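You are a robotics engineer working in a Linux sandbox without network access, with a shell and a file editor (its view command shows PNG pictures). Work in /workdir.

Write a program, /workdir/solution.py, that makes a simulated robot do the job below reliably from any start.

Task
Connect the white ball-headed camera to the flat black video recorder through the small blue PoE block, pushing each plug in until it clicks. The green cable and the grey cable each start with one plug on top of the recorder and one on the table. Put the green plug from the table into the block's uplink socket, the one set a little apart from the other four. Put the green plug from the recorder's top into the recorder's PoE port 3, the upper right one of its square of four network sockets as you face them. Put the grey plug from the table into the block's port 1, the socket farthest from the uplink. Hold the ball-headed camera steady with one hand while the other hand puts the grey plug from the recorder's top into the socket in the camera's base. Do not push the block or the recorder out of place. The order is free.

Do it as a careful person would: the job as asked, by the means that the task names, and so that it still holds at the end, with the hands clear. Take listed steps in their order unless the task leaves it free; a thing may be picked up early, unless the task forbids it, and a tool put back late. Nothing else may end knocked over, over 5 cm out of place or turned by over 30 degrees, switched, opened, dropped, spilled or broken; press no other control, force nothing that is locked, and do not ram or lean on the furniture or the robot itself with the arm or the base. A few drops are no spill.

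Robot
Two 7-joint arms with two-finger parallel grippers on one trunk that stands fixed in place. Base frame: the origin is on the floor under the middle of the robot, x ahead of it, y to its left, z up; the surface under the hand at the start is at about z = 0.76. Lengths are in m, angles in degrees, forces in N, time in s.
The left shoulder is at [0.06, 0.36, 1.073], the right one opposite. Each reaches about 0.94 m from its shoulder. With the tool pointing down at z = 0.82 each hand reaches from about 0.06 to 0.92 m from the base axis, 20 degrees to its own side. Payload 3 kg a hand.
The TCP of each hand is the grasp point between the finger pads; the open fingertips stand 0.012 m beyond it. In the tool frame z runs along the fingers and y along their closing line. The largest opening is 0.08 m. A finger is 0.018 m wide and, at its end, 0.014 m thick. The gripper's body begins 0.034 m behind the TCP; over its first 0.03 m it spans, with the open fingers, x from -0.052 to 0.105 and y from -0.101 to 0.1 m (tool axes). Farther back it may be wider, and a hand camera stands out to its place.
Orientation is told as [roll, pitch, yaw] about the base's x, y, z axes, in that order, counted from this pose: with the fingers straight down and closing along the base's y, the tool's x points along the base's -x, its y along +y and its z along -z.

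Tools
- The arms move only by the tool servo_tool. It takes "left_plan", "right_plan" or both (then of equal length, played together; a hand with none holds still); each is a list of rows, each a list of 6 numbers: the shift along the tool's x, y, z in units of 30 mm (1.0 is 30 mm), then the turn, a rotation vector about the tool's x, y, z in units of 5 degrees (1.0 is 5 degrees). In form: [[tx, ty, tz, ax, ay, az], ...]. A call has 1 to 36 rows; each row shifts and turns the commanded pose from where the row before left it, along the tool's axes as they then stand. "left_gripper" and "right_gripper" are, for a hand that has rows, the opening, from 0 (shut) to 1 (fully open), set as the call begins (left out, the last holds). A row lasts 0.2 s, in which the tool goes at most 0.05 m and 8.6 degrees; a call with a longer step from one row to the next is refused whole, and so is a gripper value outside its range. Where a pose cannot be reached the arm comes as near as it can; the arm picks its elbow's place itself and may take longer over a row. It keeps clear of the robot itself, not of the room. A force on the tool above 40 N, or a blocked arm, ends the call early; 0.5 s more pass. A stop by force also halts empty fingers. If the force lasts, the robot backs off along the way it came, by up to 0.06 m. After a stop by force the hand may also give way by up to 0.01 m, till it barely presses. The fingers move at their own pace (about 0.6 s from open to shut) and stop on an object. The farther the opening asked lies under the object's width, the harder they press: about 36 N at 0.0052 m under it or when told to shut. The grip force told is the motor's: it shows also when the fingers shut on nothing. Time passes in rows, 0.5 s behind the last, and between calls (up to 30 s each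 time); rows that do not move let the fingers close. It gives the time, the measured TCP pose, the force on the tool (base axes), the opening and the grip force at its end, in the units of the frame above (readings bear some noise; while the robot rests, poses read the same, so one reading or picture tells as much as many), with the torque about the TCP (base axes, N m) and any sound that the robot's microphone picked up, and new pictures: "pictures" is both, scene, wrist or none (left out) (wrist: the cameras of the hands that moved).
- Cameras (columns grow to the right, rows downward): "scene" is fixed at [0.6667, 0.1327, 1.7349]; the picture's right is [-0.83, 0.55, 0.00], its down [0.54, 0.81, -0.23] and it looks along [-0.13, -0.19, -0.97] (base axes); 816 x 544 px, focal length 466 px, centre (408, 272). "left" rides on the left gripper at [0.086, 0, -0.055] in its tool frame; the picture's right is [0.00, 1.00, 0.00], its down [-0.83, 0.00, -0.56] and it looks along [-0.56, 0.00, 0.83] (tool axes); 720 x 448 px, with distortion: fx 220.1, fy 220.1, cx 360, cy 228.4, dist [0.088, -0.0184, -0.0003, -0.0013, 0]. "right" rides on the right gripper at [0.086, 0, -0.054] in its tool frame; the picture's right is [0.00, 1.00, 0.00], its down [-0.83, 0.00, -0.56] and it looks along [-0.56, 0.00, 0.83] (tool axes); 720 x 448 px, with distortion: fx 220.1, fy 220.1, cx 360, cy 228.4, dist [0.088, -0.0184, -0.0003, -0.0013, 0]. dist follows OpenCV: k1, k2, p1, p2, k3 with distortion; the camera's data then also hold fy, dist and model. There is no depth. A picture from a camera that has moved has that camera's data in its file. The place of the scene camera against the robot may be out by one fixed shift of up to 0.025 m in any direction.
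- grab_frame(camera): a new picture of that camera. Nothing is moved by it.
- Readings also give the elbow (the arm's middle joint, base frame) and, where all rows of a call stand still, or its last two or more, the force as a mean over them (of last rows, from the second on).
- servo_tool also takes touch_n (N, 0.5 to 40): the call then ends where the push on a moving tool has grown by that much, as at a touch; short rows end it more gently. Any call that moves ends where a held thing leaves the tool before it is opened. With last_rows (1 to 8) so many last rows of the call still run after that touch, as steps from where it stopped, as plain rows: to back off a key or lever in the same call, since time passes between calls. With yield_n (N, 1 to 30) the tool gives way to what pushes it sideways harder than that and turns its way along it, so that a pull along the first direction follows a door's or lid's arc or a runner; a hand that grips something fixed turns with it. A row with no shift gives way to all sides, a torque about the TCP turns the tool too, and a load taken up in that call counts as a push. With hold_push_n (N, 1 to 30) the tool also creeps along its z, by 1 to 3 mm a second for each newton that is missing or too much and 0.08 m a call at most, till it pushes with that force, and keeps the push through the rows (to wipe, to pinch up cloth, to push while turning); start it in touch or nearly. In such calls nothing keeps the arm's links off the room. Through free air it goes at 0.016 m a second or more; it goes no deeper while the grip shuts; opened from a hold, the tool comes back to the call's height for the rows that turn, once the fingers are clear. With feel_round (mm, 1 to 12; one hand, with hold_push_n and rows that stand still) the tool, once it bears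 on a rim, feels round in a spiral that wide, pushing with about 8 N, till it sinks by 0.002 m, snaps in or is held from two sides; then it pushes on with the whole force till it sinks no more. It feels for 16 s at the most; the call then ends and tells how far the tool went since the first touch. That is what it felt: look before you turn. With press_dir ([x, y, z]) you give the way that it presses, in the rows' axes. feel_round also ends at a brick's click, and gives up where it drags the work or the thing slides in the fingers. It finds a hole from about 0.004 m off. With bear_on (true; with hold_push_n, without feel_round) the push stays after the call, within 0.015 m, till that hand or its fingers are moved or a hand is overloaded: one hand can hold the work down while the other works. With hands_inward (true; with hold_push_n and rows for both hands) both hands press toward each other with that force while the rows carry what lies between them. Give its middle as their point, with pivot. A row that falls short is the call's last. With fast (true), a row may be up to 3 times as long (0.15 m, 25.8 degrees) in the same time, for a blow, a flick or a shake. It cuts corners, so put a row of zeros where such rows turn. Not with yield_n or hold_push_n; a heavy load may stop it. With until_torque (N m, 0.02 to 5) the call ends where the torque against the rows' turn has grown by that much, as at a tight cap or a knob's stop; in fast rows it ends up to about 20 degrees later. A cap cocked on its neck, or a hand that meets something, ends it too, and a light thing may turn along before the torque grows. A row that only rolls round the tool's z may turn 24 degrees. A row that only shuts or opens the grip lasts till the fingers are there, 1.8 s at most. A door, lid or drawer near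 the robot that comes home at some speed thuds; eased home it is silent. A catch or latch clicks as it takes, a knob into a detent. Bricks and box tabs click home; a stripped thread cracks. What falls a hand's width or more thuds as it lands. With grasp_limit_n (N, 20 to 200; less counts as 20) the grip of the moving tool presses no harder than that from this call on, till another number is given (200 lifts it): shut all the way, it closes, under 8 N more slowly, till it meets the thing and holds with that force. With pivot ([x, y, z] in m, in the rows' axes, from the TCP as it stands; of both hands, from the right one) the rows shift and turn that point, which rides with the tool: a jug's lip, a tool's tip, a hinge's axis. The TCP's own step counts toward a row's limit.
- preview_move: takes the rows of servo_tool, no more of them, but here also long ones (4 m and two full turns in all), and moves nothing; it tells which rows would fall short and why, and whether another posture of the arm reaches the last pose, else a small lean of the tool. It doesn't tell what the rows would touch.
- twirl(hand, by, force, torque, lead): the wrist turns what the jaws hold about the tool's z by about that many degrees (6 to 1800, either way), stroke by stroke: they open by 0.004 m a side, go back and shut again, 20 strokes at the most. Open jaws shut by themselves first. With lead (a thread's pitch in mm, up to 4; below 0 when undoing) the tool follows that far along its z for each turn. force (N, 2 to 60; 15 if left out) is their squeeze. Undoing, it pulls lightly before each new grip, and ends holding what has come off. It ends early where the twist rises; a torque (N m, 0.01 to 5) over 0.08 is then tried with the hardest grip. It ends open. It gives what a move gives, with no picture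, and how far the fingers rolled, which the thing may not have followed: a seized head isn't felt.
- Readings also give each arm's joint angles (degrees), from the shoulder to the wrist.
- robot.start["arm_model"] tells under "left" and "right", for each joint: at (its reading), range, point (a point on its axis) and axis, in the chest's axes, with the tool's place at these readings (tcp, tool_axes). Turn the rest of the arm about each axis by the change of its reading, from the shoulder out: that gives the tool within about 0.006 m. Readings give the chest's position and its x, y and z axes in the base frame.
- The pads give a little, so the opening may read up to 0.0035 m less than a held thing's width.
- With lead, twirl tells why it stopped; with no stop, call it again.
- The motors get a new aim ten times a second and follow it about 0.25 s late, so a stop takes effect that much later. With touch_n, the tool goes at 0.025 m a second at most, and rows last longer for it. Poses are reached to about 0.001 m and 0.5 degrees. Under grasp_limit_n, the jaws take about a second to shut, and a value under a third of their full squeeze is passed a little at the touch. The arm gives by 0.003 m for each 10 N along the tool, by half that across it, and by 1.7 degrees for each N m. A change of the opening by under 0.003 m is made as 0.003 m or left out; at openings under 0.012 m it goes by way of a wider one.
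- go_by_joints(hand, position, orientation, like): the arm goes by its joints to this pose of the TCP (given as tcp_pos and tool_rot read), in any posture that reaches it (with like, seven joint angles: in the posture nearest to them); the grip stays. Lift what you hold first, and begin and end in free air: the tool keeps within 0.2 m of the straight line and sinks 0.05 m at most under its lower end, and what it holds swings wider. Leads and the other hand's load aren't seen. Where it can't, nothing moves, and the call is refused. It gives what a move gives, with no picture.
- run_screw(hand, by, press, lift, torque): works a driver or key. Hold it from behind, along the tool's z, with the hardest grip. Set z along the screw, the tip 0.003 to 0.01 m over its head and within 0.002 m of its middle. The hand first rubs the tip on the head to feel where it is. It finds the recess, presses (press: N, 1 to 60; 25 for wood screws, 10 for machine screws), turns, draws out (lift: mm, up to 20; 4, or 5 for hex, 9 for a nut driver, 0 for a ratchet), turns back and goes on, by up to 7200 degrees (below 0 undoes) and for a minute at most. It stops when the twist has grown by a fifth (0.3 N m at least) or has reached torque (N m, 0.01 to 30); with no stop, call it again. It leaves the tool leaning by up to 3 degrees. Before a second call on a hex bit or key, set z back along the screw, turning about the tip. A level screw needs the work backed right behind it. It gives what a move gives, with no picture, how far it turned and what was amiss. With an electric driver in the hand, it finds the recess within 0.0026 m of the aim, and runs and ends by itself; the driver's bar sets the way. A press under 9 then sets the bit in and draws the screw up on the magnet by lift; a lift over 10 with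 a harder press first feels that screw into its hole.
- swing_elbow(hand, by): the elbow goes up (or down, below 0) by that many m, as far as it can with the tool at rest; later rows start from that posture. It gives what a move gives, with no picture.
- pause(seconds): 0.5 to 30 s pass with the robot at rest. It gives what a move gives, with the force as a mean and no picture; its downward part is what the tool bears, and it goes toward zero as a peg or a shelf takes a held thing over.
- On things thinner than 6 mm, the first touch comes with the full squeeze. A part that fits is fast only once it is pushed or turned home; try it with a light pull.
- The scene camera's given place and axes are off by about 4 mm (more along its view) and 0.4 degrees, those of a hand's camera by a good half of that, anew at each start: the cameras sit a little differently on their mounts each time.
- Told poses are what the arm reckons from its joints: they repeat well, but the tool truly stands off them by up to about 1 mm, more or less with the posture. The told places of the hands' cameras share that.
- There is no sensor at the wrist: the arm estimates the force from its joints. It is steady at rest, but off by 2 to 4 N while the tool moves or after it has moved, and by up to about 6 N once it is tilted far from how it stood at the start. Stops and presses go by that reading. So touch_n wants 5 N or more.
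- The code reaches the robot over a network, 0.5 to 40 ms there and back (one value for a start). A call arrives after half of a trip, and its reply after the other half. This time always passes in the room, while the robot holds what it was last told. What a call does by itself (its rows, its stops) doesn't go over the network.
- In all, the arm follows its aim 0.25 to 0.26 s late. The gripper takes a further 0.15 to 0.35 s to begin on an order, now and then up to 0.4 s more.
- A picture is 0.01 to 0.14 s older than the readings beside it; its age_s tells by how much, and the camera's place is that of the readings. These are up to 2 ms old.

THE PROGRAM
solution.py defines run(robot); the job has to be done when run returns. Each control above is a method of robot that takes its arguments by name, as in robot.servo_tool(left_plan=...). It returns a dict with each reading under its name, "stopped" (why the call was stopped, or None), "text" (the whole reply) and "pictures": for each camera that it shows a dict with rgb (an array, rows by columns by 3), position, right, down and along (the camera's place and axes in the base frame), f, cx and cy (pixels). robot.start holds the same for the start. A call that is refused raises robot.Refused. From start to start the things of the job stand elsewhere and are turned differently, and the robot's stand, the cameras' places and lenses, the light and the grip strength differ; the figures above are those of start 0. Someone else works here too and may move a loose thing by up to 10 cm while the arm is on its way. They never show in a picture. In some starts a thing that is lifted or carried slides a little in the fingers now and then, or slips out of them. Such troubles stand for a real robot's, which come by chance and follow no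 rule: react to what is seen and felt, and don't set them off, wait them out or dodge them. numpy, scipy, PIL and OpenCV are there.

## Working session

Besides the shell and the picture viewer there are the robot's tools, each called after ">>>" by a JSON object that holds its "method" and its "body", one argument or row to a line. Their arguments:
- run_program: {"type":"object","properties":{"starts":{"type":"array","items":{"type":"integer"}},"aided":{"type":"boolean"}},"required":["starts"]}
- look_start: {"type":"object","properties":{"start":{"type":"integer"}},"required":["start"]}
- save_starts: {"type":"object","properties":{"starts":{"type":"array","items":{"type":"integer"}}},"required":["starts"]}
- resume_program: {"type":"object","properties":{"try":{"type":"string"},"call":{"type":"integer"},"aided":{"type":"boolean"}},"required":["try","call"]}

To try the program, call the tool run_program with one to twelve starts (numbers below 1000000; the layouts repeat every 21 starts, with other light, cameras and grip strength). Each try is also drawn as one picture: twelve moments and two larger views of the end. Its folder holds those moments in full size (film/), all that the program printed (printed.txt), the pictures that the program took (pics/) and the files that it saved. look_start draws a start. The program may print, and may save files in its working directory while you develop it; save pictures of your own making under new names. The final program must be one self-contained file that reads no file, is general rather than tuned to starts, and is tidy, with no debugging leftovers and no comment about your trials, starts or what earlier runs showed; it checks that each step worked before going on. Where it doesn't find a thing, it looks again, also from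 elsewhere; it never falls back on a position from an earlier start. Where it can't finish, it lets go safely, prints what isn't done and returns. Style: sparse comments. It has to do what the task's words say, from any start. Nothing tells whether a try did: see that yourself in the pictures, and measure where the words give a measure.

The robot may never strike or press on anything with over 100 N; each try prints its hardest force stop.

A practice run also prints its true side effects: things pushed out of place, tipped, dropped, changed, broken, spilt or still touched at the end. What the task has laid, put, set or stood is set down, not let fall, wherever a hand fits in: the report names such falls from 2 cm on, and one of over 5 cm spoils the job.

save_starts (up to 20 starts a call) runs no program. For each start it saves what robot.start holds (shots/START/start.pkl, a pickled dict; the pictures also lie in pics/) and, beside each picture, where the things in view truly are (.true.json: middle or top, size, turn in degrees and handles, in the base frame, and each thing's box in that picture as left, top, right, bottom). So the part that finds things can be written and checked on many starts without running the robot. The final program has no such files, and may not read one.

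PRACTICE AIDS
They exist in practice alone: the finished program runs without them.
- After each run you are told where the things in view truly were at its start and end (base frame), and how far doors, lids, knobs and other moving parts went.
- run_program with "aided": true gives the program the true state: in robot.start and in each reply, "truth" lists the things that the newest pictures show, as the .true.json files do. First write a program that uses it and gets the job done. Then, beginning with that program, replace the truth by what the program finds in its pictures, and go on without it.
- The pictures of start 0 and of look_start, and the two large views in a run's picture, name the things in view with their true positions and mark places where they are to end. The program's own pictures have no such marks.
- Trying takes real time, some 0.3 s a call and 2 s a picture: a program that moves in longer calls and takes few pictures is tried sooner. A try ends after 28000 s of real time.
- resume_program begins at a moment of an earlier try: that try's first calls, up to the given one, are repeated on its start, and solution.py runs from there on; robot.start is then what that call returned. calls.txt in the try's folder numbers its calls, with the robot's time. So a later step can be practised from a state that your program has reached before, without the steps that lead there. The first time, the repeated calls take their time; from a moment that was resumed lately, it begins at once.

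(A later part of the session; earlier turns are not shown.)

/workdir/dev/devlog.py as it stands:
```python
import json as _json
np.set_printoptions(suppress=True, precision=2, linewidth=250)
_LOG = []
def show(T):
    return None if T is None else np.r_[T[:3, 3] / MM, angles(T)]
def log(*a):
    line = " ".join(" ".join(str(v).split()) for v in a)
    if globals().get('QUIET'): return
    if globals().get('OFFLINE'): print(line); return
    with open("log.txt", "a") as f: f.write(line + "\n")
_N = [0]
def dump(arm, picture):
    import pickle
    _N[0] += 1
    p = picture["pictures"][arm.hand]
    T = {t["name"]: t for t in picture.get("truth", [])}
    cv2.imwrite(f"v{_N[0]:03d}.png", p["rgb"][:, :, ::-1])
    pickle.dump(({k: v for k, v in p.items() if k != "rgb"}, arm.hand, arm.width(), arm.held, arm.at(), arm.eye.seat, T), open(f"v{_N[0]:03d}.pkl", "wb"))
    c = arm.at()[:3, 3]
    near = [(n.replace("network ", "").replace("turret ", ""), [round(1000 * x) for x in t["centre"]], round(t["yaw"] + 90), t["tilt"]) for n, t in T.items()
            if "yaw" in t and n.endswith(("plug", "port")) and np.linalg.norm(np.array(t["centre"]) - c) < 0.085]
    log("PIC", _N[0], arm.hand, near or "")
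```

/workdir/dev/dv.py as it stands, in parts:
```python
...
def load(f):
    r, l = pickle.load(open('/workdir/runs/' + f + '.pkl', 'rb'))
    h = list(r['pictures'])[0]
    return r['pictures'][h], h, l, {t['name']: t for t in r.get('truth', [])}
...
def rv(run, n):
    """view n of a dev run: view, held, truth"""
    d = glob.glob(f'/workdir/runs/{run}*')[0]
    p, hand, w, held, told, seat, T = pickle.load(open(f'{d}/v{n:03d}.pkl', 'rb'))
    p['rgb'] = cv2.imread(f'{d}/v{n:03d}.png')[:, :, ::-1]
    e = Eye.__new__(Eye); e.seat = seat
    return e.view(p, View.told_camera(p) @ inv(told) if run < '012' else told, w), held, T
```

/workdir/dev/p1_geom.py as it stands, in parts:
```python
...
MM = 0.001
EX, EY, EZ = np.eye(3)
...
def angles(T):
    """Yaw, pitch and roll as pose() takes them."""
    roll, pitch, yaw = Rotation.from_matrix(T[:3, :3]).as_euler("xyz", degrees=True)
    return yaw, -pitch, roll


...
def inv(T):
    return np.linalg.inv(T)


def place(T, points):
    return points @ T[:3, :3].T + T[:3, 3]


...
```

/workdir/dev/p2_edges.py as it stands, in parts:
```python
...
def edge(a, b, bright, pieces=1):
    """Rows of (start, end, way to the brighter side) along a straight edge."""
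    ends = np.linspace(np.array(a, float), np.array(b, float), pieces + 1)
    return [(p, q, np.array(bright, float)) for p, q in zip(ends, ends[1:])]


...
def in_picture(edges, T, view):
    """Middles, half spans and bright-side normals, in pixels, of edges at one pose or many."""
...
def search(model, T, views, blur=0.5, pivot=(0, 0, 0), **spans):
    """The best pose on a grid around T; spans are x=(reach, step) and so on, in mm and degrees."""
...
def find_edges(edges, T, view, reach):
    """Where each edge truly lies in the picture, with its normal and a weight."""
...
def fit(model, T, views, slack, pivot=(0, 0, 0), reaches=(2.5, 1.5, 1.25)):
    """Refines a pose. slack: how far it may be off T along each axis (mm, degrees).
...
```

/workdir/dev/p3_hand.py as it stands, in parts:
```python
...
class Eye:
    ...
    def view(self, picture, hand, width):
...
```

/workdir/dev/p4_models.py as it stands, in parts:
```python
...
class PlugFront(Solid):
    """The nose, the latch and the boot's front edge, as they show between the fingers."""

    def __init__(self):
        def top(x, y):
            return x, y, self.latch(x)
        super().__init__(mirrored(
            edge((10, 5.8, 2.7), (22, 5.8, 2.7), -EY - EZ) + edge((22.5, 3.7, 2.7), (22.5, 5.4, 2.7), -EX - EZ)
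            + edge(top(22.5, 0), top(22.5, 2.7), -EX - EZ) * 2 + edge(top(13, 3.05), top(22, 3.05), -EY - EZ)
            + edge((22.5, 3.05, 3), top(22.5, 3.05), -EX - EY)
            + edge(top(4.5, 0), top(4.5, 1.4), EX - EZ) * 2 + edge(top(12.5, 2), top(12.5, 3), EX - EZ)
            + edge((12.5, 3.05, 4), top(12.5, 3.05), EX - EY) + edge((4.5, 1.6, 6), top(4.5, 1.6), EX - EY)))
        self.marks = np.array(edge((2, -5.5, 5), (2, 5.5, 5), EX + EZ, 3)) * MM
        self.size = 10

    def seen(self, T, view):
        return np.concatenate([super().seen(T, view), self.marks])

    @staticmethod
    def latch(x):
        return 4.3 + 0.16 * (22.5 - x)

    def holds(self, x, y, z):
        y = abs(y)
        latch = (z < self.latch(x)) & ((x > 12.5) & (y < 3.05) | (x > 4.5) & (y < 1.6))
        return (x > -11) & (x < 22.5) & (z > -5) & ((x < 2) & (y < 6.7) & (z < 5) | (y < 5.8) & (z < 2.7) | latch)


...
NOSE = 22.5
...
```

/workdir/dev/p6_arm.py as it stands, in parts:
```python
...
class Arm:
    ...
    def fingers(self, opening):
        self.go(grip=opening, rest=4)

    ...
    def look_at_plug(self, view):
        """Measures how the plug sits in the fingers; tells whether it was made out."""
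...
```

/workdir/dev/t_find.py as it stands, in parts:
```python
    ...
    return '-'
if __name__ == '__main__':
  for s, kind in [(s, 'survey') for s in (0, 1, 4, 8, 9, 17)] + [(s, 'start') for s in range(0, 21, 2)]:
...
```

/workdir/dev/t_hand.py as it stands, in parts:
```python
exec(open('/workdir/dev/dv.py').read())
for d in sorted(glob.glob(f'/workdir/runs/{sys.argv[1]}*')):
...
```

View /workdir/view/a.png

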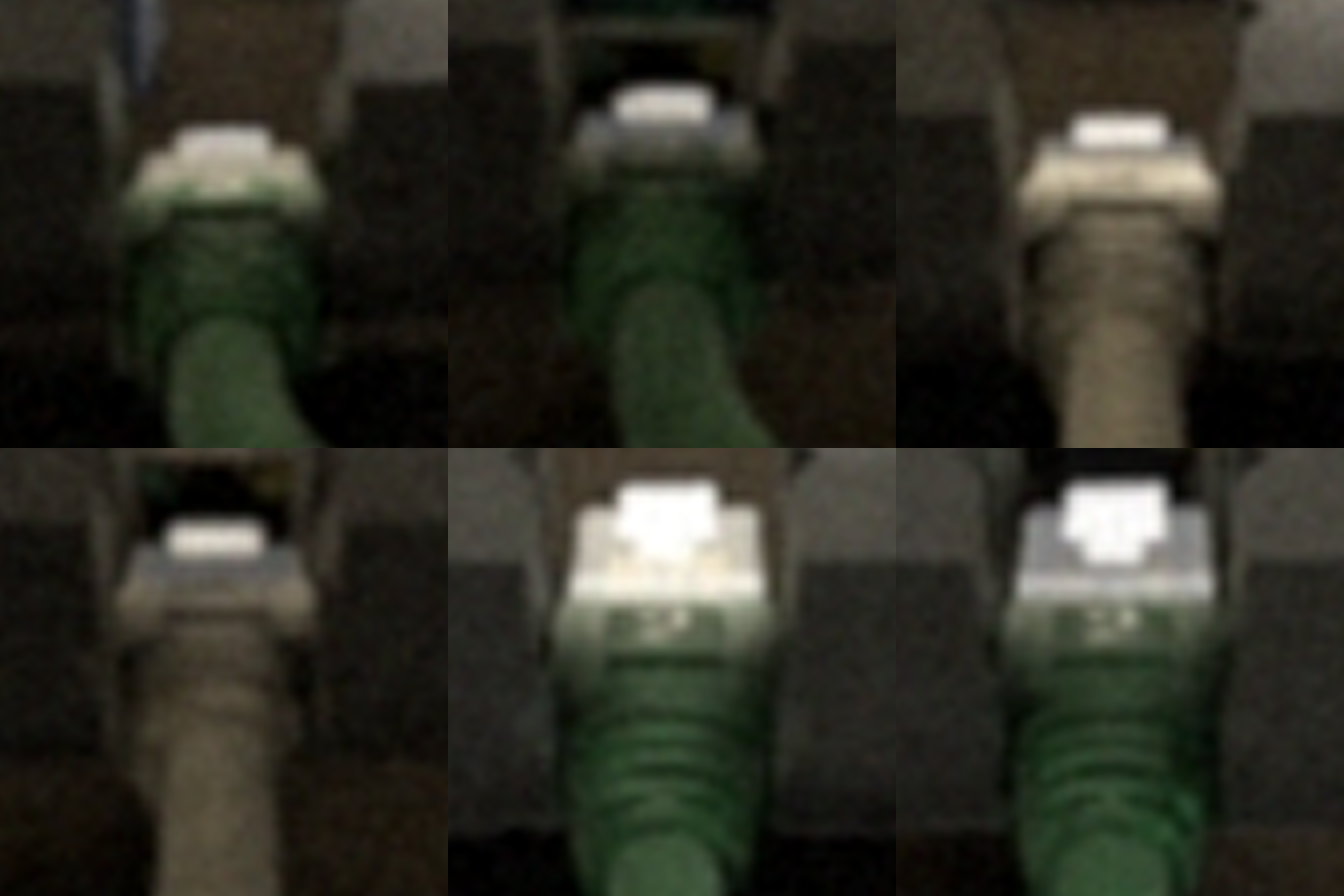

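```bash
cd /workdir; cat > dev/t_a.py <<'EOF'
exec(open('/workdir/dev/dv.py').read())
def firsts(runs):
    for d in sorted(sum([glob.glob(f'/workdir/runs/{r}*') for r in runs],[])):
        last=None
        for f in sorted(glob.glob(d+'/v*.pkl')):
            p, hand, w, held, told, seat, T = pickle.load(open(f,'rb'))
            if held is not None and w<0.02 and (last is None): yield d.split('/')[-1], int(f[-7:-4])
            if w>0.02 and w<0.06: last=None
            elif held is not None: last=1
if __name__=='__main__':
  for run,n in firsts(['013','014']):
    v,held,T=rv(run,n); P=v.hand@held
    eye_=place(inv(P),v.camera[:3,3])/MM
    out=[]
    for x0 in (-8.5,):
        e=np.array(edge((x0,-3.3,5.2),(x0,3.3,5.2),EX+EZ))*MM
        tg,nr,w,fr=find_edges(e,P,v,2.0)
        m=in_picture(e,P,v)[0]
        e2=e.copy(); e2[:,:2,2]+=MM
        k=((in_picture(e2,P,v)[0]-m)*nr).sum()
        out+= [((tg-m)*nr).sum()/k,w[0]]
    for e in (edge((2,-5,5),(2,5,5),EX+EZ), edge((22.5,-2.5,4.3),(22.5,2.5,4.3),-EX-EZ), edge((4.5,-1.3,7.2),(4.5,1.3,7.2),-EZ),edge((4.5,-1.3,6),(4.5,1.3,6),EZ),edge((12.5,2,5),(12.5,3,5),EZ)):
        e=np.array(e)*MM
        tg,nr,w,fr=find_edges(e,P,v,1.5)
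        m=in_picture(e,P,v)[0]
        e2=e.copy(); e2[:,:2,2]+=MM
        k=((in_picture(e2,P,v)[0]-m)*nr).sum()
        out+= [((tg-m)*nr).sum()/k,w[0]]
    print(run,n,'graze',round(np.degrees(np.arctan2(eye_[2]-5,-eye_[0]))),np.array(out))
EOF
python3 dev/t_a.py
```

```text
013_start0 4 graze 21 [-0.76  0.71 -0.73  0.    0.8   0.    0.72  0.    0.64  0.   -0.76  0.  ]
013_start0 35 graze 20 [ 0.52  0.88 -0.43  0.88  0.73  0.96  0.46  0.01  0.03  0.22 -0.2   0.13]
013_start0 53 graze 20 [ 0.84  0.85 -0.4   0.79  0.34  0.98  0.31  0.    0.39  0.   -0.26  0.11]
013_start0 71 graze 15 [ 0.79  0.05  0.06  0.9   0.28  0.93  0.71  0.   -0.14  0.5  -0.12  0.01]
013_start14 4 graze 18 [-0.6   0.83 -0.65  0.    0.17  0.58  0.15  0.   -0.29  0.85 -0.07  0.3 ]
013_start14 22 graze 19 [-0.23  0.92 -0.7   0.   -0.12  0.98 -0.04  0.01  0.49  0.   -0.73  0.  ]
013_start14 31 graze 19 [ 0.3   0.91 -0.7   0.   -0.52  0.98 -0.6   0.   -0.38  0.18 -0.73  0.  ]
013_start14 49 graze 13 [ 0.2   0.9  -0.65  0.   -0.45  0.98  0.09  0.97 -0.21  0.82 -0.69  0.  ]
013_start17 4 graze 20 [ 0.06  0.69 -0.69  0.78 -0.14  0.54  0.16  0.   -0.42  0.77 -0.09  0.28]
013_start17 22 graze 20 [ 0.4   0.9  -0.38  0.95 -0.65  0.   -0.27  0.01 -0.33  0.38 -0.24  0.07]
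013_start17 35 graze 20 [-0.47  0.02 -0.19  0.92  0.35  0.99  0.73  0.    0.51  0.38 -0.27  0.25]
013_start17 53 graze 15 [ 0.7   0.87 -0.11  0.92  0.03  0.99  0.05  0.15  0.31  0.82 -0.42  0.28]
013_start9 4 graze 21 [-0.43  0.74 -0.74  0.   -0.46  0.43  0.31  0.   -0.29  0.69 -0.15  0.22]
013_start9 23 graze 19 [-0.62  0.84 -0.7   0.   -0.43  0.97 -0.06  0.04 -0.7   0.   -0.73  0.  ]
013_start9 41 graze 19 [ 0.35  0.86 -0.7   0.   -0.48  0.97 -0.21  0.12 -0.48  0.51 -0.73  0.  ]
013_start9 59 graze 16 [ 0.61  0.6  -0.47  0.81  0.25  0.96  0.27  0.23  0.21  0.76 -0.66  0.19]
014_start0 5 graze 20 [-0.46  0.16  0.15  0.92 -0.51  0.    0.7   0.    0.69  0.07  0.42  0.07]
014_start0 14 graze 19 [ 0.73  0.82 -0.43  0.84  0.2   0.98 -0.52  0.    0.1   0.01 -0.36  0.13]
014_start0 24 graze 21 [ 0.01  0.89 -0.71  0.79  0.51  0.    0.02  0.01 -0.09  0.    0.04  0.  ]
014_start0 33 graze 15 [ 0.55  0.9  -0.72  0.   -0.22  0.94  0.71  0.   -0.03  0.48 -0.77  0.  ]
014_start14 5 graze 18 [ 0.56  0.87 -0.24  0.93  0.77  0.    0.68  0.    0.21  0.31 -0.03  0.25]
014_start14 16 graze 19 [ 0.5   0.86 -0.68  0.78 -0.15  0.98  0.68  0.    0.06  0.39 -0.73  0.  ]
014_start14 34 graze 18 [ 0.26  0.87 -0.47  0.86  0.45  0.48  0.63  0.    0.46  0.83  0.42  0.3 ]
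014_start14 40 graze 12 [ 0.33  0.95 -0.58  0.52 -0.13  0.98  0.33  0.96 -0.03  0.85 -0.69  0.  ]
014_start17 5 graze 20 [ 0.79  0.84 -0.13  0.95  0.81  0.   -0.1   0.    0.05  0.73 -0.07  0.23]
014_start17 20 graze 20 [-0.23  0.16  0.24  0.95  0.53  0.98  0.72  0.    0.51  0.08 -0.08  0.23]
014_start17 29 graze 20 [ 0.29  0.91 -0.06  0.96  0.33  0.    0.47  0.    0.44  0.7   0.72  0.19]
014_start17 35 graze 15 [-0.9   0.    0.12  0.95  0.5   0.99  0.42  0.09  0.67  0.78 -0.23  0.3 ]
014_start4 5 graze 8 [-0.67  0.93 -0.74  0.    0.14  0.98 -0.49  0.85 -0.75  0.   -0.8   0.  ]
014_start4 18 graze 12 [ 0.27  0.95 -0.76  0.   -0.47  0.97  0.08  0.84 -0.29  0.78 -0.81  0.  ]
014_start4 43 graze 20 [ 0.29  0.91 -0.31  0.92  0.79  0.    0.71  0.    0.43  0.83  0.55  0.25]
014_start4 61 graze 15 [-0.87  0.   -0.02  0.94  0.14  0.99  0.34  0.33  0.55  0.81 -0.27  0.29]
014_start8 5 graze 20 [-0.62  0.05  0.28  0.91 -0.32  0.    0.4   0.   -0.68  0.    0.37  0.07]
014_start8 14 graze 20 [-0.74  0.01 -0.29  0.82  0.33  0.98  0.56  0.    0.22  0.07 -0.45  0.07]
014_start8 23 graze 19 [-0.07  0.92 -0.62  0.78  0.68  0.    0.55  0.    0.14  0.06 -0.74  0.04]
014_start8 29 graze 13 [-0.7   0.36 -0.67  0.    0.27  0.92  0.67  0.    0.48  0.13 -0.4   0.03]
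014_start8 37 graze 14 [ 0.13  0.29 -0.54  0.45  0.65  0.    0.56  0.   -0.57  0.   -0.6   0.  ]
014_start9 5 graze 19 [ 0.58  0.85 -0.29  0.86  0.77  0.    0.4   0.01  0.1   0.64 -0.19  0.21]
014_start9 15 graze 19 [ 0.52  0.82 -0.7   0.   -0.42  0.97  0.01  0.1  -0.12  0.66 -0.74  0.  ]
014_start9 24 graze 21 [ 0.47  0.77 -0.12  0.87  0.47  0.35  0.72  0.    0.37  0.7   0.73  0.11]
014_start9 30 graze 16 [-0.85  0.15 -0.05  0.86  0.49  0.94  0.72  0.    0.68  0.63 -0.24  0.24]
```

```bash
cd /workdir; cp dev/t_a.py dev/t_first.py; cat > dev/t_b.py <<'EOF'
__name__='x'
exec(open('/workdir/dev/t_first.py').read())
M=PlugFront(); M.marks=M.marks[:0]
R=[]
for run,n in firsts(['013','014']):
    v,held,T=rv(run,n); P0=v.hand@held
    g,_=search(M,P0,[v],0.6,y=(0.5,0.5),z=(2,0.25))
    P,sh=fit(M,g,[v],(0,0.4,0.5,0,0,0),reaches=(1.5,1.25))
    eye_=place(inv(P),v.camera[:3,3])/MM
    out=[(inv(P0)@P)[2,3]/MM,sh]
    for e in (edge((-8.5,-3.3,5.2),(-8.5,3.3,5.2),EX+EZ),edge((-8.5,-3.3,4.5),(-8.5,3.3,4.5),-EX-EZ),edge((2,-5,5),(2,5,5),EX+EZ), edge((22.5,-2.5,4.3),(22.5,2.5,4.3),-EX-EZ), edge((4.5,-1.3,7.2),(4.5,1.3,7.2),-EZ),edge((4.5,-1.3,6),(4.5,1.3,6),EZ)):
        e=np.array(e)*MM
        tg,nr,w,fr=find_edges(e,P,v,2.5)
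        m=in_picture(e,P,v)[0]
        e2=e.copy(); e2[:,:2,2]+=MM
        k=((in_picture(e2,P,v)[0]-m)*nr).sum()
        out+= [((tg-m)*nr).sum()/k if w[0]>0.3 else np.nan]
    R.append((np.degrees(np.arctan2(eye_[2]-5,-eye_[0])),run,n,np.array(out)))
for r in sorted(R,key=lambda r:r[0]): print(round(r[0]),*r[1:])
EOF
python3 dev/t_b.py
```

```text
8 014_start4 5 [-0.44  0.69 -0.23 -0.67   nan  0.58 -0.05 -0.53]
12 014_start14 40 [-0.11  0.82  0.44  0.22 -0.48 -0.02  0.44  0.08]
13 014_start4 18 [-0.46  0.83  0.73  0.4    nan -0.01  0.54  0.17]
13 013_start14 49 [-0.42  0.83  0.62  0.54 -0.47 -0.03  0.51  0.2 ]
13 014_start8 29 [ 0.29  0.82  0.9   0.71   nan -0.02  0.66   nan]
15 014_start4 61 [ 0.17  1.    0.74  0.62 -0.18 -0.02  1.05  0.39]
15 013_start17 53 [ 0.06  1.    0.65  0.7  -0.16 -0.02   nan  0.25]
15 014_start17 35 [ 0.52  1.    0.52  0.35 -0.4  -0.01   nan  0.16]
15 013_start0 71 [ 0.27  1.     nan  0.36 -0.2   0.01   nan -0.41]
15 014_start8 37 [-2.02  0.18   nan   nan -0.11   nan -0.41 -0.26]
15 014_start0 33 [-0.2   1.    0.75  0.41 -0.59 -0.02   nan  0.19]
16 013_start9 59 [ 0.26  1.    0.34 -0.06 -0.73 -0.01   nan -0.05]
16 014_start9 30 [ 0.5   1.    0.78  0.39 -0.53 -0.     nan  0.19]
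17 014_start14 34 [ 1.84  0.9   0.9    nan  0.38 -0.02  0.51   nan]
17 013_start14 4 [ 1.42  1.    0.79   nan  0.11 -0.03  0.69   nan]
18 014_start14 5 [ 0.96  1.   -0.4  -0.67   nan -0.03   nan   nan]
18 014_start8 23 [ 2.09  1.    0.73   nan   nan -0.02   nan   nan]
18 014_start9 5 [ 0.88  1.   -0.29 -0.81   nan -0.01   nan -0.76]
19 014_start14 16 [-0.14  1.    0.64  0.47 -0.55 -0.02   nan  0.19]
19 013_start14 22 [-0.1   1.   -0.13 -0.42 -1.06 -0.02   nan -0.64]
19 014_start0 5 [ 1.41  1.   -0.13 -0.43   nan -0.03   nan   nan]
19 013_start14 31 [-0.5   1.    0.8   0.53 -0.63 -0.03   nan   nan]
19 014_start9 15 [-0.4   1.    0.93  0.59 -0.47 -0.02   nan  0.27]
19 013_start9 23 [-0.41  1.   -0.22 -0.6    nan -0.03   nan -0.7 ]
19 013_start9 41 [-0.47  1.    0.83  0.56 -0.54 -0.02   nan -0.01]
19 013_start0 35 [ 0.74  1.   -0.18 -0.72   nan -0.02   nan   nan]
19 014_start17 29 [ 2.32  1.     nan   nan   nan -0.02   nan   nan]
19 014_start8 5 [ 1.16  1.    0.08 -0.27 -0.86 -0.03   nan   nan]
19 014_start4 43 [ 2.05  0.91 -0.96   nan  1.08 -0.03   nan -0.83]
19 014_start0 14 [ 0.22  1.    0.51  0.31 -0.64 -0.02   nan   nan]
19 013_start0 53 [ 0.36  1.    0.48  0.31 -0.77 -0.02   nan   nan]
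19 014_start8 14 [ 0.34  1.    0.57  0.39 -0.62 -0.01   nan   nan]
19 014_start17 5 [ 0.97  1.   -0.18 -0.61 -1.08 -0.     nan -0.9 ]
19 013_start17 22 [ 0.84  1.   -0.43 -0.82   nan -0.01   nan   nan]
20 014_start17 20 [ 0.54  1.    0.82  0.62 -0.3  -0.01   nan   nan]
20 014_start0 24 [ 2.03  1.    0.97   nan   nan -0.03   nan   nan]
20 013_start17 35 [ 0.37  1.    0.8   0.56 -0.56 -0.02   nan  0.14]
20 013_start17 4 [ 1.42  1.     nan   nan   nan -0.02   nan   nan]
20 013_start0 4 [ 1.35  1.    0.99   nan   nan -0.     nan   nan]
20 014_start9 24 [ 2.1  1.   nan  nan  nan -0.   nan  nan]
21 013_start9 4 [ 1.21  1.     nan   nan   nan -0.01   nan   nan]
```

```bash
cd /workdir; python3 - <<'EOF'
import re
f='/workdir/dev/p4_models.py'; s=open(f).read()
s=s.replace('''    """The nose, the latch and the boot's front edge, as they show between the fingers."""''','''    """The nose, the latch, the boot's front edge and its label's rim, as they show between the fingers."""''')
s=s.replace('''        self.marks = np.array(edge((2, -5.5, 5), (2, 5.5, 5), EX + EZ, 3)) * MM
        self.size = 10

    def seen(self, T, view):
        return np.concatenate([super().seen(T, view), self.marks])
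''','''        self.label = np.array(edge((-6.5, -3.4, 5.25), (-6.5, 3.4, 5.25), EX + EZ, 2)
                              + edge((-8.5, -3.4, 5), (-8.5, 3.4, 5), -EX - EZ, 2)) * MM
        self.boot = np.array(edge((1, -5.5, 4.85), (1, 5.5, 4.85), EX + EZ, 2)) * MM
        self.size = 10

    def seen(self, T, view):
        x, _, z = place(inv(T), view.camera[:3, 3])
        mirrors = z < -0.29 * x
        return np.concatenate([super().seen(T, view), self.label] + ([] if mirrors else [self.boot]))
''')
open(f,'w').write(s)
EOF
cat > dev/t_held.py <<'EOF'
exec(open('/workdir/dev/dv.py').read())
QUIET=True
class A: GRIP_POINT=Arm.GRIP_POINT; hide_plug=lambda s,v:None
import multiprocessing as mp
def one(a):
    run,n=a
    v,held,T=rv(run,n)
    if held is None or v.hand[2,3]>0.9: return
    P=v.hand@held
    c=[(np.linalg.norm(np.array(t['centre'])-P[:3,3]),nm,t) for nm,t in T.items() if nm.endswith('network plug')]
    if not c: return
    dist,nm,t=min(c,key=lambda x:x[0])
    if dist>0.03: return
    s=A(); s.held=held
    ok=Arm.look_at_plug(s,v)
    Q=v.hand@s.held
    e=place(inv(Q),v.camera[:3,3])
    return run,n,int(ok),round(np.degrees(np.arctan2(e[2]/MM-5,-e[0]/MM))),t['tilt']-90,angles(P)[1],angles(Q)[1],(place(Q,NOSE*MM*EX)-place(P,NOSE*MM*EX))[2]/MM
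def pushes(d):
    L=open(d+'/log.txt').read().splitlines(); out=set()
    for a,b in zip(L,L[1:]):
        if a.startswith('PIC') and b.startswith('held'): out.add(int(a.split()[1]))
    return out
if __name__=='__main__':
    jobs=[(d.split('/')[-1],n) for r in sys.argv[1:] for d in sorted(glob.glob(f'/workdir/runs/{r}*')) for n in sorted(pushes(d))]
    with mp.Pool(2) as p: R=[r for r in p.map(one,jobs) if r]
    pickle.dump(R,open('/tmp/held.pkl','wb'))
    E=np.array([r[2:] for r in R],float)
    old,new=E[:,3]+E[:,2],E[:,4]+E[:,2]
    old2,new2=E[:,3]-E[:,2],E[:,4]-E[:,2]
    print(len(R),'ok',E[:,0].mean())
    for lo,hi in ((0,11),(11,14),(14,17),(17,40)):
        k=(E[:,1]>=lo)&(E[:,1]<hi)&(E[:,0]>0); print(lo,hi,k.sum(),'old',np.median(old[k]).round(2),old[k].std().round(2),'new',np.median(new[k]).round(2),new[k].std().round(2),'dz',np.median(E[k,5]).round(2))
    for r,e in zip(R,new):
        if abs(e)>2 or not r[2]: print(r[:5],np.array(r[5:]))
EOF
time python3 dev/t_held.py 013 014
```

```text
339 ok 0.9203539823008849
0 11 4 old -2.07 0.18 new -1.96 0.16 dz 0.18
11 14 43 old -3.9 2.67 new -7.71 5.34 dz -0.01
14 17 29 old -1.98 0.62 new -2.74 0.91 dz -0.01
17 40 236 old -1.0 2.71 new -0.68 5.44 dz 0.02
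('013_start0', 4, 1, 27, 4) [-0.1   5.76  1.5 ]
('013_start0', 5, 1, 27, 3) [-0.25  4.87  0.1 ]
('013_start0', 6, 1, 27, 4) [-0.23  4.84  0.06]
('013_start0', 7, 1, 27, 4) [-0.28  5.09  0.21]
('013_start0', 8, 1, 31, 7) [-0.08  8.    0.33]
('013_start0', 9, 1, 31, 7) [-0.4   7.54  0.2 ]
('013_start0', 10, 1, 33, 9) [-0.35  9.54  0.53]
('013_start0', 11, 1, 33, 8) [-0.05  9.41  0.26]
('013_start0', 12, 1, 33, 8) [-0.08  9.1   0.1 ]
('013_start0', 13, 1, 33, 8) [-0.3   9.28  0.33]
('013_start0', 14, 1, 33, 9) [-0.11  9.23  0.21]
('013_start0', 15, 1, 33, 9) [-0.15  9.06  0.14]
('013_start0', 16, 1, 33, 9) [-0.28  9.32  0.36]
('013_start0', 22, 0, 22, -29) [0.12 0.12 0.  ]
('013_start0', 23, 0, 22, -29) [0.12 0.12 0.  ]
('013_start0', 24, 0, 22, -29) [-0.08 -0.08  0.  ]
('013_start0', 26, 0, 22, -29) [-0.08 -0.08  0.  ]
('013_start0', 27, 0, 22, -29) [-0.08 -0.08  0.  ]
('013_start0', 28, 0, 22, -29) [-0.08 -0.08  0.  ]
('013_start0', 30, 0, 21, -31) [0.09 0.09 0.  ]
('013_start0', 31, 0, 21, -31) [-0. -0.  0.]
('013_start0', 32, 0, 21, -31) [0.09 0.09 0.  ]
('013_start0', 35, 1, 22, 1) [-0.4   1.78  0.79]
('013_start0', 54, 0, 20, -1) [-0.25 -0.25  0.  ]
('013_start0', 58, 1, 20, -2) [-0.33 -0.93 -0.16]
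('013_start0', 59, 1, 20, -2) [-0.58 -0.78  0.08]
('013_start0', 60, 1, 20, -2) [-0.32 -0.71  0.01]
('013_start0', 62, 1, 21, -2) [-0.33 -0.21  0.26]
('013_start0', 63, 1, 20, -2) [-0.08 -1.09 -0.35]
('013_start0', 64, 1, 20, -2) [-0.02 -0.42  0.01]
('013_start0', 66, 1, 20, -2) [-0.12 -0.95 -0.21]
('013_start0', 67, 1, 20, -2) [-0.42 -0.64  0.11]
('013_start0', 68, 1, 20, -2) [-0.12 -0.62  0.02]
('013_start0', 71, 1, 11, -4) [ 0.1  -3.35  0.2 ]
('013_start0', 73, 1, 13, -3) [-0.06 -2.41  0.75]
('013_start0', 74, 1, 12, -4) [ 0.28 -3.71 -0.06]
('013_start0', 75, 1, 13, -5) [ 0.08 -3.67  0.03]
('013_start0', 76, 0, 18, -9) [-0.02 -0.02  0.  ]
('013_start0', 77, 0, 18, -9) [-0.02 -0.02  0.  ]
('013_start0', 78, 0, 10, -2) [-0.06 -0.06  0.  ]
('013_start0', 79, 0, 10, -2) [-0.03 -0.03  0.  ]
('013_start0', 80, 0, 10, -2) [-0.03 -0.03  0.  ]
('013_start0', 81, 1, 10, -2) [-0.03 -0.03 -0.01]
('013_start0', 82, 0, 10, -2) [-0.18 -0.18  0.  ]
('013_start0', 83, 0, 10, -2) [-0.33 -0.33  0.  ]
('013_start0', 84, 1, 10, -2) [-0.33 -0.14  0.18]
('013_start0', 87, 0, 10, -2) [-0.14 -0.14  0.  ]
('013_start0', 88, 0, 10, -2) [-0.15 -0.15  0.  ]
('013_start0', 89, 0, 10, -2) [0.03 0.03 0.  ]
('013_start0', 92, 0, 10, -2) [0.1 0.1 0. ]
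('013_start0', 93, 0, 10, -2) [0.08 0.08 0.  ]
('013_start0', 98, 0, 10, -2) [0.03 0.03 0.  ]
('013_start0', 99, 0, 10, -2) [-0.12 -0.12  0.  ]
('013_start14', 4, 1, 23, 4) [-0.    5.25  1.54]
('013_start14', 5, 1, 24, 2) [0.16 3.3  0.02]
('013_start14', 6, 1, 23, 2) [0.24 3.27 0.04]
('013_start14', 7, 1, 24, 2) [0.33 3.33 0.04]
('013_start14', 8, 1, 24, 2) [ 0.19  3.09 -0.03]
('013_start14', 9, 1, 23, 2) [0.2  3.02 0.07]
('013_start14', 10, 1, 23, 2) [0.19 2.98 0.08]
('013_start14', 11, 1, 23, 1) [-0.12  2.56  0.01]
('013_start14', 12, 1, 23, 1) [-0.12  2.46  0.05]
('013_start14', 13, 1, 23, 1) [-0.13  2.42  0.08]
('013_start14', 14, 1, 23, 1) [-0.06  2.43  0.01]
('013_start14', 15, 1, 23, 1) [-0.04  2.39  0.05]
('013_start14', 16, 1, 23, 1) [0.06 2.48 0.07]
('013_start14', 23, 1, 21, 1) [ 0.25  2.06 -0.01]
('013_start14', 24, 1, 20, 1) [ 0.24  1.75 -0.15]
('013_start14', 25, 1, 21, 1) [-0.02  2.14  0.24]
('013_start14', 52, 1, 13, 1) [0.02 1.41 0.03]
('013_start14', 53, 1, 13, 1) [-0.05  1.54  0.07]
('013_start14', 54, 1, 13, 1) [-0.15  1.37 -0.01]
('013_start14', 55, 1, 13, 1) [-0.15  1.32  0.03]
('013_start14', 56, 1, 13, 1) [-0.18  1.45  0.08]
('013_start14', 57, 1, 13, 1) [-0.13  1.36 -0.03]
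('013_start14', 58, 1, 13, 1) [-0.15  1.33  0.03]
('013_start14', 59, 1, 13, 1) [-0.16  1.46  0.07]
('013_start14', 60, 1, 13, 1) [-0.16  1.37 -0.01]
('013_start14', 61, 1, 13, 1) [-0.2   1.33  0.03]
('013_start14', 62, 1, 13, 1) [0.14 1.77 0.07]
('013_start17', 4, 1, 26, 4) [-0.    5.24  1.56]
('013_start17', 5, 1, 26, 3) [0.06 4.35 0.06]
('013_start17', 6, 1, 26, 3) [0.02 4.19 0.04]
('013_start17', 7, 1, 26, 3) [0.04 4.08 0.09]
('013_start17', 8, 1, 26, 3) [0.14 4.3  0.01]
('013_start17', 9, 1, 26, 3) [0.09 4.36 0.06]
('013_start17', 10, 1, 26, 3) [0.04 4.27 0.07]
('013_start17', 11, 1, 26, 3) [ 0.11  4.23 -0.  ]
('013_start17', 12, 1, 26, 3) [0.06 4.33 0.04]
('013_start17', 13, 1, 26, 3) [0.09 4.27 0.08]
('013_start17', 14, 1, 26, 3) [ 0.18  4.26 -0.02]
('013_start17', 15, 1, 26, 3) [0.11 4.31 0.05]
('013_start17', 16, 1, 26, 3) [0.15 4.14 0.13]
('013_start17', 22, 1, 22, 1) [-0.1   2.31  0.9 ]
('013_start17', 36, 1, 20, -2) [-0.09 -0.78  0.01]
('013_start17', 37, 1, 20, -2) [-0.09 -0.81 -0.02]
('013_start17', 38, 1, 20, -2) [ 0.06 -0.67  0.  ]
('013_start17', 40, 1, 20, -2) [ 0.03 -0.38  0.21]
('013_start17', 41, 1, 20, -2) [-0.07 -1.29 -0.27]
('013_start17', 42, 1, 20, -2) [-0.07 -0.85 -0.01]
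('013_start17', 44, 1, 19, -2) [-0.03 -1.19 -0.18]
('013_start17', 45, 1, 20, -3) [-0.02 -2.28 -0.83]
('013_start17', 46, 1, 20, -2) [ 0.08 -0.83 -0.03]
('013_start17', 48, 1, 20, -2) [-0.1  -0.75  0.16]
('013_start17', 49, 1, 20, -2) [ 0.18 -1.   -0.22]
('013_start17', 50, 1, 20, -2) [-0.22 -1.13 -0.01]
('013_start17', 55, 1, 15, -2) [-0.15 -0.66 -0.  ]
('013_start17', 56, 1, 15, -2) [-0.03 -0.67 -0.03]
('013_start17', 57, 1, 15, -2) [ 0.02 -0.63 -0.01]
('013_start17', 58, 1, 15, -2) [ 0.12 -0.7  -0.06]
('013_start17', 59, 1, 15, -2) [ 0.1  -0.64 -0.02]
('013_start17', 60, 1, 15, -2) [ 0.16 -0.63  0.01]
('013_start17', 61, 1, 15, -2) [-0.13 -1.09 -0.07]
('013_start17', 62, 1, 15, -2) [-0.14 -1.02 -0.03]
('013_start17', 63, 1, 15, -2) [-0.06 -0.97 -0.  ]
('013_start17', 64, 1, 15, -2) [ 0.02 -1.04 -0.07]
('013_start17', 65, 1, 15, -2) [ 0.01 -1.02 -0.03]
('013_start17', 66, 1, 15, -2) [ 0.08 -0.98 -0.01]
('013_start9', 4, 1, 27, 3) [-0.1   4.84  1.34]
('013_start9', 5, 1, 27, 5) [0.07 5.92 1.8 ]
('013_start9', 6, 1, 27, 5) [0.16 5.98 1.8 ]
('013_start9', 7, 1, 27, 4) [-0.11  5.95  1.93]
('013_start9', 8, 1, 27, 5) [-0.14  6.42  2.2 ]
('013_start9', 9, 1, 27, 5) [0.17 6.27 1.91]
('013_start9', 10, 1, 27, 4) [-0.25  5.77  1.89]
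('013_start9', 11, 1, 27, 6) [-0.23  6.85  2.46]
('013_start9', 12, 1, 27, 4) [-0.04  6.05  1.9 ]
('013_start9', 13, 1, 27, 4) [0.03 5.99 1.88]
('013_start9', 14, 1, 27, 4) [-0.07  5.79  1.77]
('013_start9', 15, 1, 27, 4) [-0.13  5.91  1.89]
('013_start9', 16, 1, 27, 4) [-0.08  5.89  1.9 ]
('013_start9', 23, 1, 21, 1) [ 0.1   2.08 -0.35]
('013_start9', 24, 1, 21, 2) [ 0.11  2.73 -0.04]
('013_start9', 25, 1, 21, 2) [ 0.04  2.56 -0.09]
('013_start9', 26, 1, 22, 2) [-0.08  2.95  0.25]
('013_start9', 28, 1, 22, 2) [-0.06  2.58  0.  ]
('013_start9', 29, 1, 21, 2) [-0.03  2.35 -0.09]
('013_start9', 30, 1, 22, 2) [-0.16  2.76  0.3 ]
('013_start9', 32, 1, 22, 2) [ 0.04  2.39 -0.1 ]
('013_start9', 33, 1, 21, 2) [-0.04  2.19 -0.06]
('013_start9', 34, 1, 22, 2) [-0.25  2.61  0.33]
('013_start9', 36, 1, 22, 1) [ 0.    2.05 -0.13]
('013_start9', 37, 1, 21, 1) [-0.3   1.83 -0.07]
('013_start9', 38, 1, 22, 2) [-0.01  2.82  0.34]
('013_start9', 66, 1, 14, -1) [-0.21 -2.01  0.1 ]
('013_start9', 69, 0, 17, -1) [-0.1 -0.1  0. ]
('013_start9', 72, 1, 14, -1) [-0.11 -2.18  0.07]
('014_start0', 5, 1, 21, 1) [-0.    1.73  1.45]
('014_start0', 6, 1, 21, -2) [ 0.1  -1.38 -0.04]
('014_start0', 7, 1, 21, -2) [-0.09 -1.46 -0.09]
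('014_start0', 8, 1, 21, -2) [-0.02 -1.27  0.11]
('014_start0', 15, 0, 22, -2) [0.17 0.17 0.  ]
('014_start0', 16, 1, 20, -2) [ 0.17 -1.21 -0.01]
('014_start0', 17, 1, 20, -2) [ 0.   -1.17  0.02]
('014_start0', 24, 1, 26, 5) [0.   5.68 2.2 ]
('014_start0', 25, 1, 26, -2) [ 0.1  -1.72 -0.03]
('014_start0', 26, 1, 26, -2) [ 0.02 -1.72 -0.04]
('014_start0', 27, 1, 27, -2) [ 0.05 -1.52  0.1 ]
('014_start0', 29, 1, 26, -3) [ 0.16 -1.84 -0.06]
('014_start0', 30, 1, 26, -3) [-0.04 -1.73  0.1 ]
('014_start0', 35, 1, 15, -3) [ 0.25 -1.14  0.07]
('014_start0', 36, 1, 15, -3) [-0.14 -1.36 -0.05]
('014_start0', 37, 1, 16, -3) [-0.29 -0.91  0.15]
('014_start14', 5, 1, 21, 1) [-0.    2.18  1.02]
('014_start14', 6, 1, 21, -2) [ 0.16 -1.04 -0.08]
('014_start14', 7, 1, 20, -2) [ 0.11 -1.15 -0.09]
('014_start14', 8, 1, 21, -2) [-0.03 -0.91  0.18]
('014_start14', 17, 1, 19, -2) [ 0.29 -1.05 -0.  ]
('014_start14', 18, 1, 19, -3) [ 0.2  -1.51 -0.08]
('014_start14', 19, 1, 19, -2) [ 0.21 -1.09 -0.01]
('014_start14', 25, 1, 18, -3) [ 0.08 -1.94 -0.27]
('014_start14', 26, 1, 19, -2) [ 0.09 -0.87  0.16]
('014_start14', 27, 1, 19, -2) [ 0.44 -0.83  0.  ]
('014_start14', 34, 1, 22, 4) [0.   4.5  1.96]
('014_start14', 35, 1, 23, -2) [ 0.07 -1.67 -0.03]
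('014_start14', 36, 1, 22, -2) [-0.04 -1.7  -0.04]
('014_start14', 37, 1, 23, -2) [-0.01 -1.57  0.03]
('014_start14', 42, 1, 13, -5) [ 0.08 -4.74 -0.04]
('014_start14', 43, 1, 13, -2) [ 0.07 -0.55 -0.05]
('014_start14', 44, 1, 13, -2) [-0.15 -0.41  0.1 ]
('014_start17', 5, 1, 22, 1) [-0.    1.93  1.03]
('014_start17', 7, 1, 22, -2) [-0.16 -1.29 -0.04]
('014_start17', 8, 1, 22, -2) [-0.   -1.03  0.02]
('014_start17', 10, 1, 22, -2) [-0.31 -0.85 -0.02]
('014_start17', 11, 1, 22, -2) [-0.21 -1.41 -0.06]
('014_start17', 12, 1, 22, -2) [-0.05 -1.08  0.02]
('014_start17', 21, 1, 19, -2) [ 0.05 -1.09 -0.15]
('014_start17', 22, 1, 19, -2) [-0.28 -1.06  0.09]
('014_start17', 23, 1, 19, -2) [-0.1  -1.08  0.  ]
('014_start17', 29, 1, 26, 4) [0.   5.29 2.49]
('014_start17', 30, 1, 26, -2) [ 0.17 -0.96 -0.03]
('014_start17', 31, 1, 26, -2) [ 0.13 -1.05 -0.03]
('014_start17', 32, 1, 25, -2) [ 0.13 -1.15 -0.  ]
('014_start17', 37, 1, 15, -2) [ 0.22 -0.6  -0.01]
('014_start17', 38, 1, 16, -2) [ 0.04 -0.51 -0.01]
('014_start17', 39, 1, 16, -2) [ 0.05 -0.5   0.02]
('014_start4', 5, 1, 11, 1) [-0.    2.66  0.15]
('014_start4', 6, 1, 11, -5) [ 0.29 -3.83 -0.01]
('014_start4', 7, 1, 11, -5) [ 0.25 -3.58 -0.03]
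('014_start4', 8, 1, 11, -5) [ 0.33 -3.62 -0.08]
('014_start4', 11, 1, 11, -5) [-0.09 -4.26 -0.1 ]
('014_start4', 12, 1, 11, -5) [ 0.09 -3.73 -0.03]
('014_start4', 13, 1, 11, -5) [ 0.25 -3.99 -0.07]
('014_start4', 19, 1, 12, -5) [ 0.12 -4.12  0.05]
('014_start4', 20, 1, 12, -5) [ 0.02 -4.6  -0.13]
('014_start4', 21, 1, 13, -6) [ 0.02 -4.26 -0.02]
('014_start4', 23, 1, 17, -6) [ 0.05 -0.94 -0.17]
('014_start4', 24, 1, 12, -6) [-0.12 -4.65 -0.06]
('014_start4', 25, 1, 13, -6) [ 0.01 -4.38 -0.05]
('014_start4', 27, 1, 12, -6) [ 0.08 -4.96 -0.25]
('014_start4', 28, 1, 12, -5) [ 0.04 -4.46 -0.08]
('014_start4', 29, 1, 13, -5) [ 0.22 -4.09  0.01]
('014_start4', 31, 1, 17, -6) [-0.25 -1.59 -0.21]
('014_start4', 32, 1, 12, -5) [-0.03 -4.23 -0.01]
('014_start4', 33, 1, 13, -5) [ 0.36 -3.92 -0.04]
('014_start4', 35, 1, 12, -6) [-0.1  -5.4  -0.27]
('014_start4', 36, 1, 12, -5) [-0.04 -4.42 -0.01]
('014_start4', 37, 1, 13, -5) [ 0.23 -4.07 -0.08]
('014_start4', 43, 1, 25, 4) [-0.    4.64  2.19]
('014_start4', 44, 1, 25, -2) [ 0.14 -1.75 -0.05]
('014_start4', 45, 1, 25, -2) [ 0.06 -1.74 -0.04]
('014_start4', 46, 1, 25, -2) [ 0.1  -1.72  0.01]
('014_start4', 48, 1, 25, -2) [ 0.25 -1.62 -0.04]
('014_start4', 49, 1, 25, -2) [ 0.3  -1.5   0.01]
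('014_start4', 51, 1, 25, -2) [ 0.28 -1.6  -0.05]
('014_start4', 52, 1, 25, -2) [-0.07 -1.9   0.01]
('014_start4', 54, 1, 25, -2) [ 0.28 -1.57 -0.04]
('014_start4', 55, 1, 25, -2) [ 0.35 -1.46  0.02]
('014_start4', 57, 1, 25, -2) [ 0.27 -1.55 -0.04]
('014_start4', 58, 1, 25, -2) [ 0.08 -1.72  0.01]
('014_start4', 63, 1, 14, -2) [-0.01 -0.74 -0.02]
('014_start8', 5, 1, 21, 1) [-0.    1.4   1.19]
('014_start8', 6, 1, 21, -2) [ 0.09 -0.81 -0.01]
('014_start8', 7, 1, 21, -2) [ 0.04 -1.   -0.11]
('014_start8', 8, 1, 21, -2) [-0.23 -0.87  0.16]
('014_start8', 15, 1, 20, -2) [-0.06 -1.76 -0.19]
('014_start8', 16, 1, 20, -2) [-0.06 -1.43 -0.03]
('014_start8', 17, 1, 20, -2) [ 0.08 -1.39  0.03]
('014_start8', 23, 1, 25, 5) [-0.    5.68  2.25]
('014_start8', 24, 1, 25, -3) [-0.17 -1.77 -0.06]
('014_start8', 25, 1, 25, -3) [-0.18 -1.69 -0.02]
('014_start8', 26, 1, 25, -3) [-0.14 -1.45  0.12]
('014_start8', 37, 0, 14, -18) [-0. -0.  0.]
('014_start9', 5, 1, 21, 1) [-0.    2.12  0.94]
('014_start9', 6, 1, 21, -2) [ 0.08 -0.71 -0.01]
('014_start9', 7, 1, 21, -2) [ 0.03 -1.16 -0.08]
('014_start9', 8, 1, 21, -2) [ 0.17 -0.87  0.11]
('014_start9', 16, 1, 18, -2) [ 0.16 -1.6  -0.3 ]
('014_start9', 17, 1, 19, -2) [-0.22 -1.09  0.24]
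('014_start9', 18, 1, 19, -2) [ 0.15 -1.15  0.04]
('014_start9', 24, 1, 26, 4) [0.   4.82 2.26]
('014_start9', 25, 1, 26, -2) [ 0.12 -1.45 -0.03]
('014_start9', 26, 1, 26, -2) [-0.06 -1.22 -0.04]
('014_start9', 27, 1, 26, -2) [-0.   -0.97  0.15]
('014_start9', 32, 1, 16, -3) [-0.01 -1.38  0.13]
('014_start9', 33, 1, 16, -2) [-0.03 -1.34 -0.1 ]
('014_start9', 34, 1, 16, -2) [-0.06 -0.92  0.16]
real	0m11.605s
user	0m18.921s
sys	0m1.908s
```

```bash
cd /workdir; python3 - <<'EOF'
f='/workdir/dev/t_held.py'; s=open(f).read()
s=s.replace("old,new=E[:,3]+E[:,2],E[:,4]+E[:,2]","old,new=E[:,3]-E[:,2],E[:,4]-E[:,2]")
s=s.replace("""    for r,e in zip(R,new):
        if abs(e)>2 or not r[2]: print(r[:5],np.array(r[5:]))""","""    seen=set()
    for r,e in zip(R,new):
        k=(r[0],r[2],r[4],round(e))
        if (abs(e-1)>1.6 or not r[2]) and k not in seen: seen.add(k); print(r[:5],np.array(r[5:]))""")
open(f,'w').write(s)
EOF
python3 dev/t_held.py 013 014 | head -40
```

```text
339 ok 0.9203539823008849
0 11 4 old 1.93 0.18 new 2.04 0.16 dz 0.18
11 14 43 old 4.28 2.84 new 0.74 0.44 dz -0.01
14 17 29 old 1.99 0.62 new 1.21 0.67 dz -0.01
17 40 236 old 0.8 2.74 new 0.96 0.53 dz 0.02
('013_start0', 22, 0, 22, -29) [0.12 0.12 0.  ]
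('013_start0', 30, 0, 21, -31) [0.09 0.09 0.  ]
('013_start0', 54, 0, 20, -1) [-0.25 -0.25  0.  ]
('013_start0', 76, 0, 18, -9) [-0.02 -0.02  0.  ]
('013_start0', 78, 0, 10, -2) [-0.06 -0.06  0.  ]
('013_start9', 66, 1, 14, -1) [-0.21 -2.01  0.1 ]
('013_start9', 69, 0, 17, -1) [-0.1 -0.1  0. ]
('014_start0', 15, 0, 22, -2) [0.17 0.17 0.  ]
('014_start4', 23, 1, 17, -6) [ 0.05 -0.94 -0.17]
('014_start4', 31, 1, 17, -6) [-0.25 -1.59 -0.21]
('014_start8', 37, 0, 14, -18) [-0. -0.  0.]
```

```bash
cd /workdir; ls runs/014_start4 | grep -v '^v' ; sed -n 18,30p runs/014_start4/calls.txt | cut -c1-260; grep -n "connect\|TROUBLE\|SHORT" runs/014_start4/log.txt | cut -c1-250; tail -22 runs/014_start4/log.txt | cut -c1-250
```

```text
calls.txt
film
film.png
log.txt
pics
printed.txt
solution.py
18 32.3 s servo_tool
19 32.3 s grab_frame
20 33.6 s servo_tool
21 35.3 s servo_tool
22 35.3 s grab_frame
23 36.7 s servo_tool
24 36.7 s grab_frame
25 38.3 s servo_tool
26 40.0 s servo_tool
27 42.1 s servo_tool
28 42.1 s grab_frame
29 44.4 s servo_tool
30 44.4 s grab_frame
23:connect the green plug from the table in the block's uplink left 28
70:TROUBLE the plug is not to be made out in the fingers
96:connect the grey plug from the table in the block's port 1 left 23
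209:TROUBLE the plug did not go in
211:go left 148.7 [782.18 290.43 777.72 0.16 18. 0. ] err [-2.88 -0.13 0.58] 0.2 F [-2.2 0.1 2. ] 0.0121 39.9 stopped in row 10 (left hand): the force on the tool changed by as much as was asked; the commanded pose now lies on the row's line, as far 
237:connect the green plug from the recorder in its port 3 right 14
349:connect the grey plug from the recorder in the camera right 20
372:go right 278.2 [605.23 45.04 819.73 0.27 19.72 -0.1 ] err [ -0.03 -36.64 0.37] 0.3 F [1.6 0.6 0.3] 0.0123 39.3   SHORT 
373:TROUBLE the right hand was stopped on its way
376:go left 282.2 [ 770.6 240.87 930. -179.61 13.99 0.03] err [ -31.9 -218.97 -9.8 ] 0.5 F [-0.1 0.1 0.9] 0.08 0.1   SHORT 
381:go left 295.7 [ 620. 210. 1000. 0. -8. 0.] err [ 117.8 -189.9 -57.5] 176.9 F [-0.6 0.8 -0.3] 0.08 0.0   SHORT 
held [-0.01 -0.31 -0.01 0.05 0.49 -0. ] nose [-0.01 -0.29 0.18] 0.8 1.0
go right 257.8 [596.44 19.94 819.02 0.3 19.51 -0.1 ] err [ 0.46 -0.54 0.58] 0.1 F [-0.3 1.5 1.6] 0.0123 40.3    
go left 266.6 [ 755.09 240.62 930. -179.64 14. -0. ] err [-0.59 0.08 -0.3 ] 0.1 F [-0.3 -1.2 0.6] 0.0796 0.0    
go left 269.5 [ 725.09 20.43 877.79 -179.64 14. -0. ] err [ 0.31 0.37 -0.49] 0.1 F [ 0.2 -0.9 -0.9] 0.0796 0.0    
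PIC 62 left 
hold [720.5 20.52 761.27 0.35 -0. 0. ] 1.0 14
go left 270.5 [ 726.07 20.55 858.59 -179.65 14. -0. ] err [ 0.03 0.05 -0.59] 0.1 F [-0.2 0.6 1.2] 0.0796 0.1    
go left 273.8 [ 726.07 20.55 818.59 -179.65 14. -0. ] err [ 0.83 0.15 -0.29] 0.2 F [0. 0.5 1. ] 0.0796 0.1    
go left 275.6 [ 726.1 20.55 818.6 -179.61 13.99 0.03] err [ 0.9 0.15 -0.3 ] 0.2 F [-0.3 1. 1.3] 0.0703 39.9    
go right 277.1 [605.58 -4.87 819.83 0.29 19.51 -0.1 ] err [0.52 0.27 0.47] 0.1 F [ 0.7 1.8 -0.7] 0.0123 39.9    
PIC 63 right [('first grey plug', [614, -5, 810], 0, 88), ('camera port', [666, 20, 771], 0, 90)]
held [-0. 0.09 0.07 0.02 -0.21 -0. ] nose [-0. 0.1 -0.01] 0.78 1.0
go right 278.2 [605.23 45.04 819.73 0.27 19.72 -0.1 ] err [ -0.03 -36.64 0.37] 0.3 F [1.6 0.6 0.3] 0.0123 39.3   SHORT 
TROUBLE the right hand was stopped on its way
go left 279.8 [ 726.1 20.55 818.6 -179.61 13.99 0.03] err [ 0.9 0.05 -0.3 ] 0.2 F [-1. 0.9 1.4] 0.08 0.0    
go left 281.3 [ 740.6 20.69 876.82 -179.61 13.99 0.03] err [ 0.6 0.31 -0.22] 0.3 F [0.1 0. 0.5] 0.08 0.2    
go left 282.2 [ 770.6 240.87 930. -179.61 13.99 0.03] err [ -31.9 -218.97 -9.8 ] 0.5 F [-0.1 0.1 0.9] 0.08 0.1   SHORT 
go right 286.7 [ 761.59 -179.49 846.74 -0.19 19.5 -0. ] err [0.91 0.49 0.16] 0.3 F [0. 0.8 0.2] 0.0123 40.1    
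go right 289.2 [ 761.59 -179.49 823.74 -0.19 19.5 -0. ] err [1.21 0.49 0.76] 0.3 F [0.1 0.9 0.6] 0.0123 40.3    
go right 290.7 [ 761.6 -179.52 823.79 -0.22 19.5 0.04] err [1.2 0.52 0.61] 0.3 F [0.1 0.9 0.5] 0.0244 0.0    
go right 292.2 [ 761.6 -179.52 873.79 -0.22 19.5 0.04] err [0.8 0.12 0.11] 0.3 F [ 0. -0.8 -1. ] 0.0244 0.1    
go left 295.7 [ 620. 210. 1000. 0. -8. 0.] err [ 117.8 -189.9 -57.5] 176.9 F [-0.6 0.8 -0.3] 0.08 0.0   SHORT 
```

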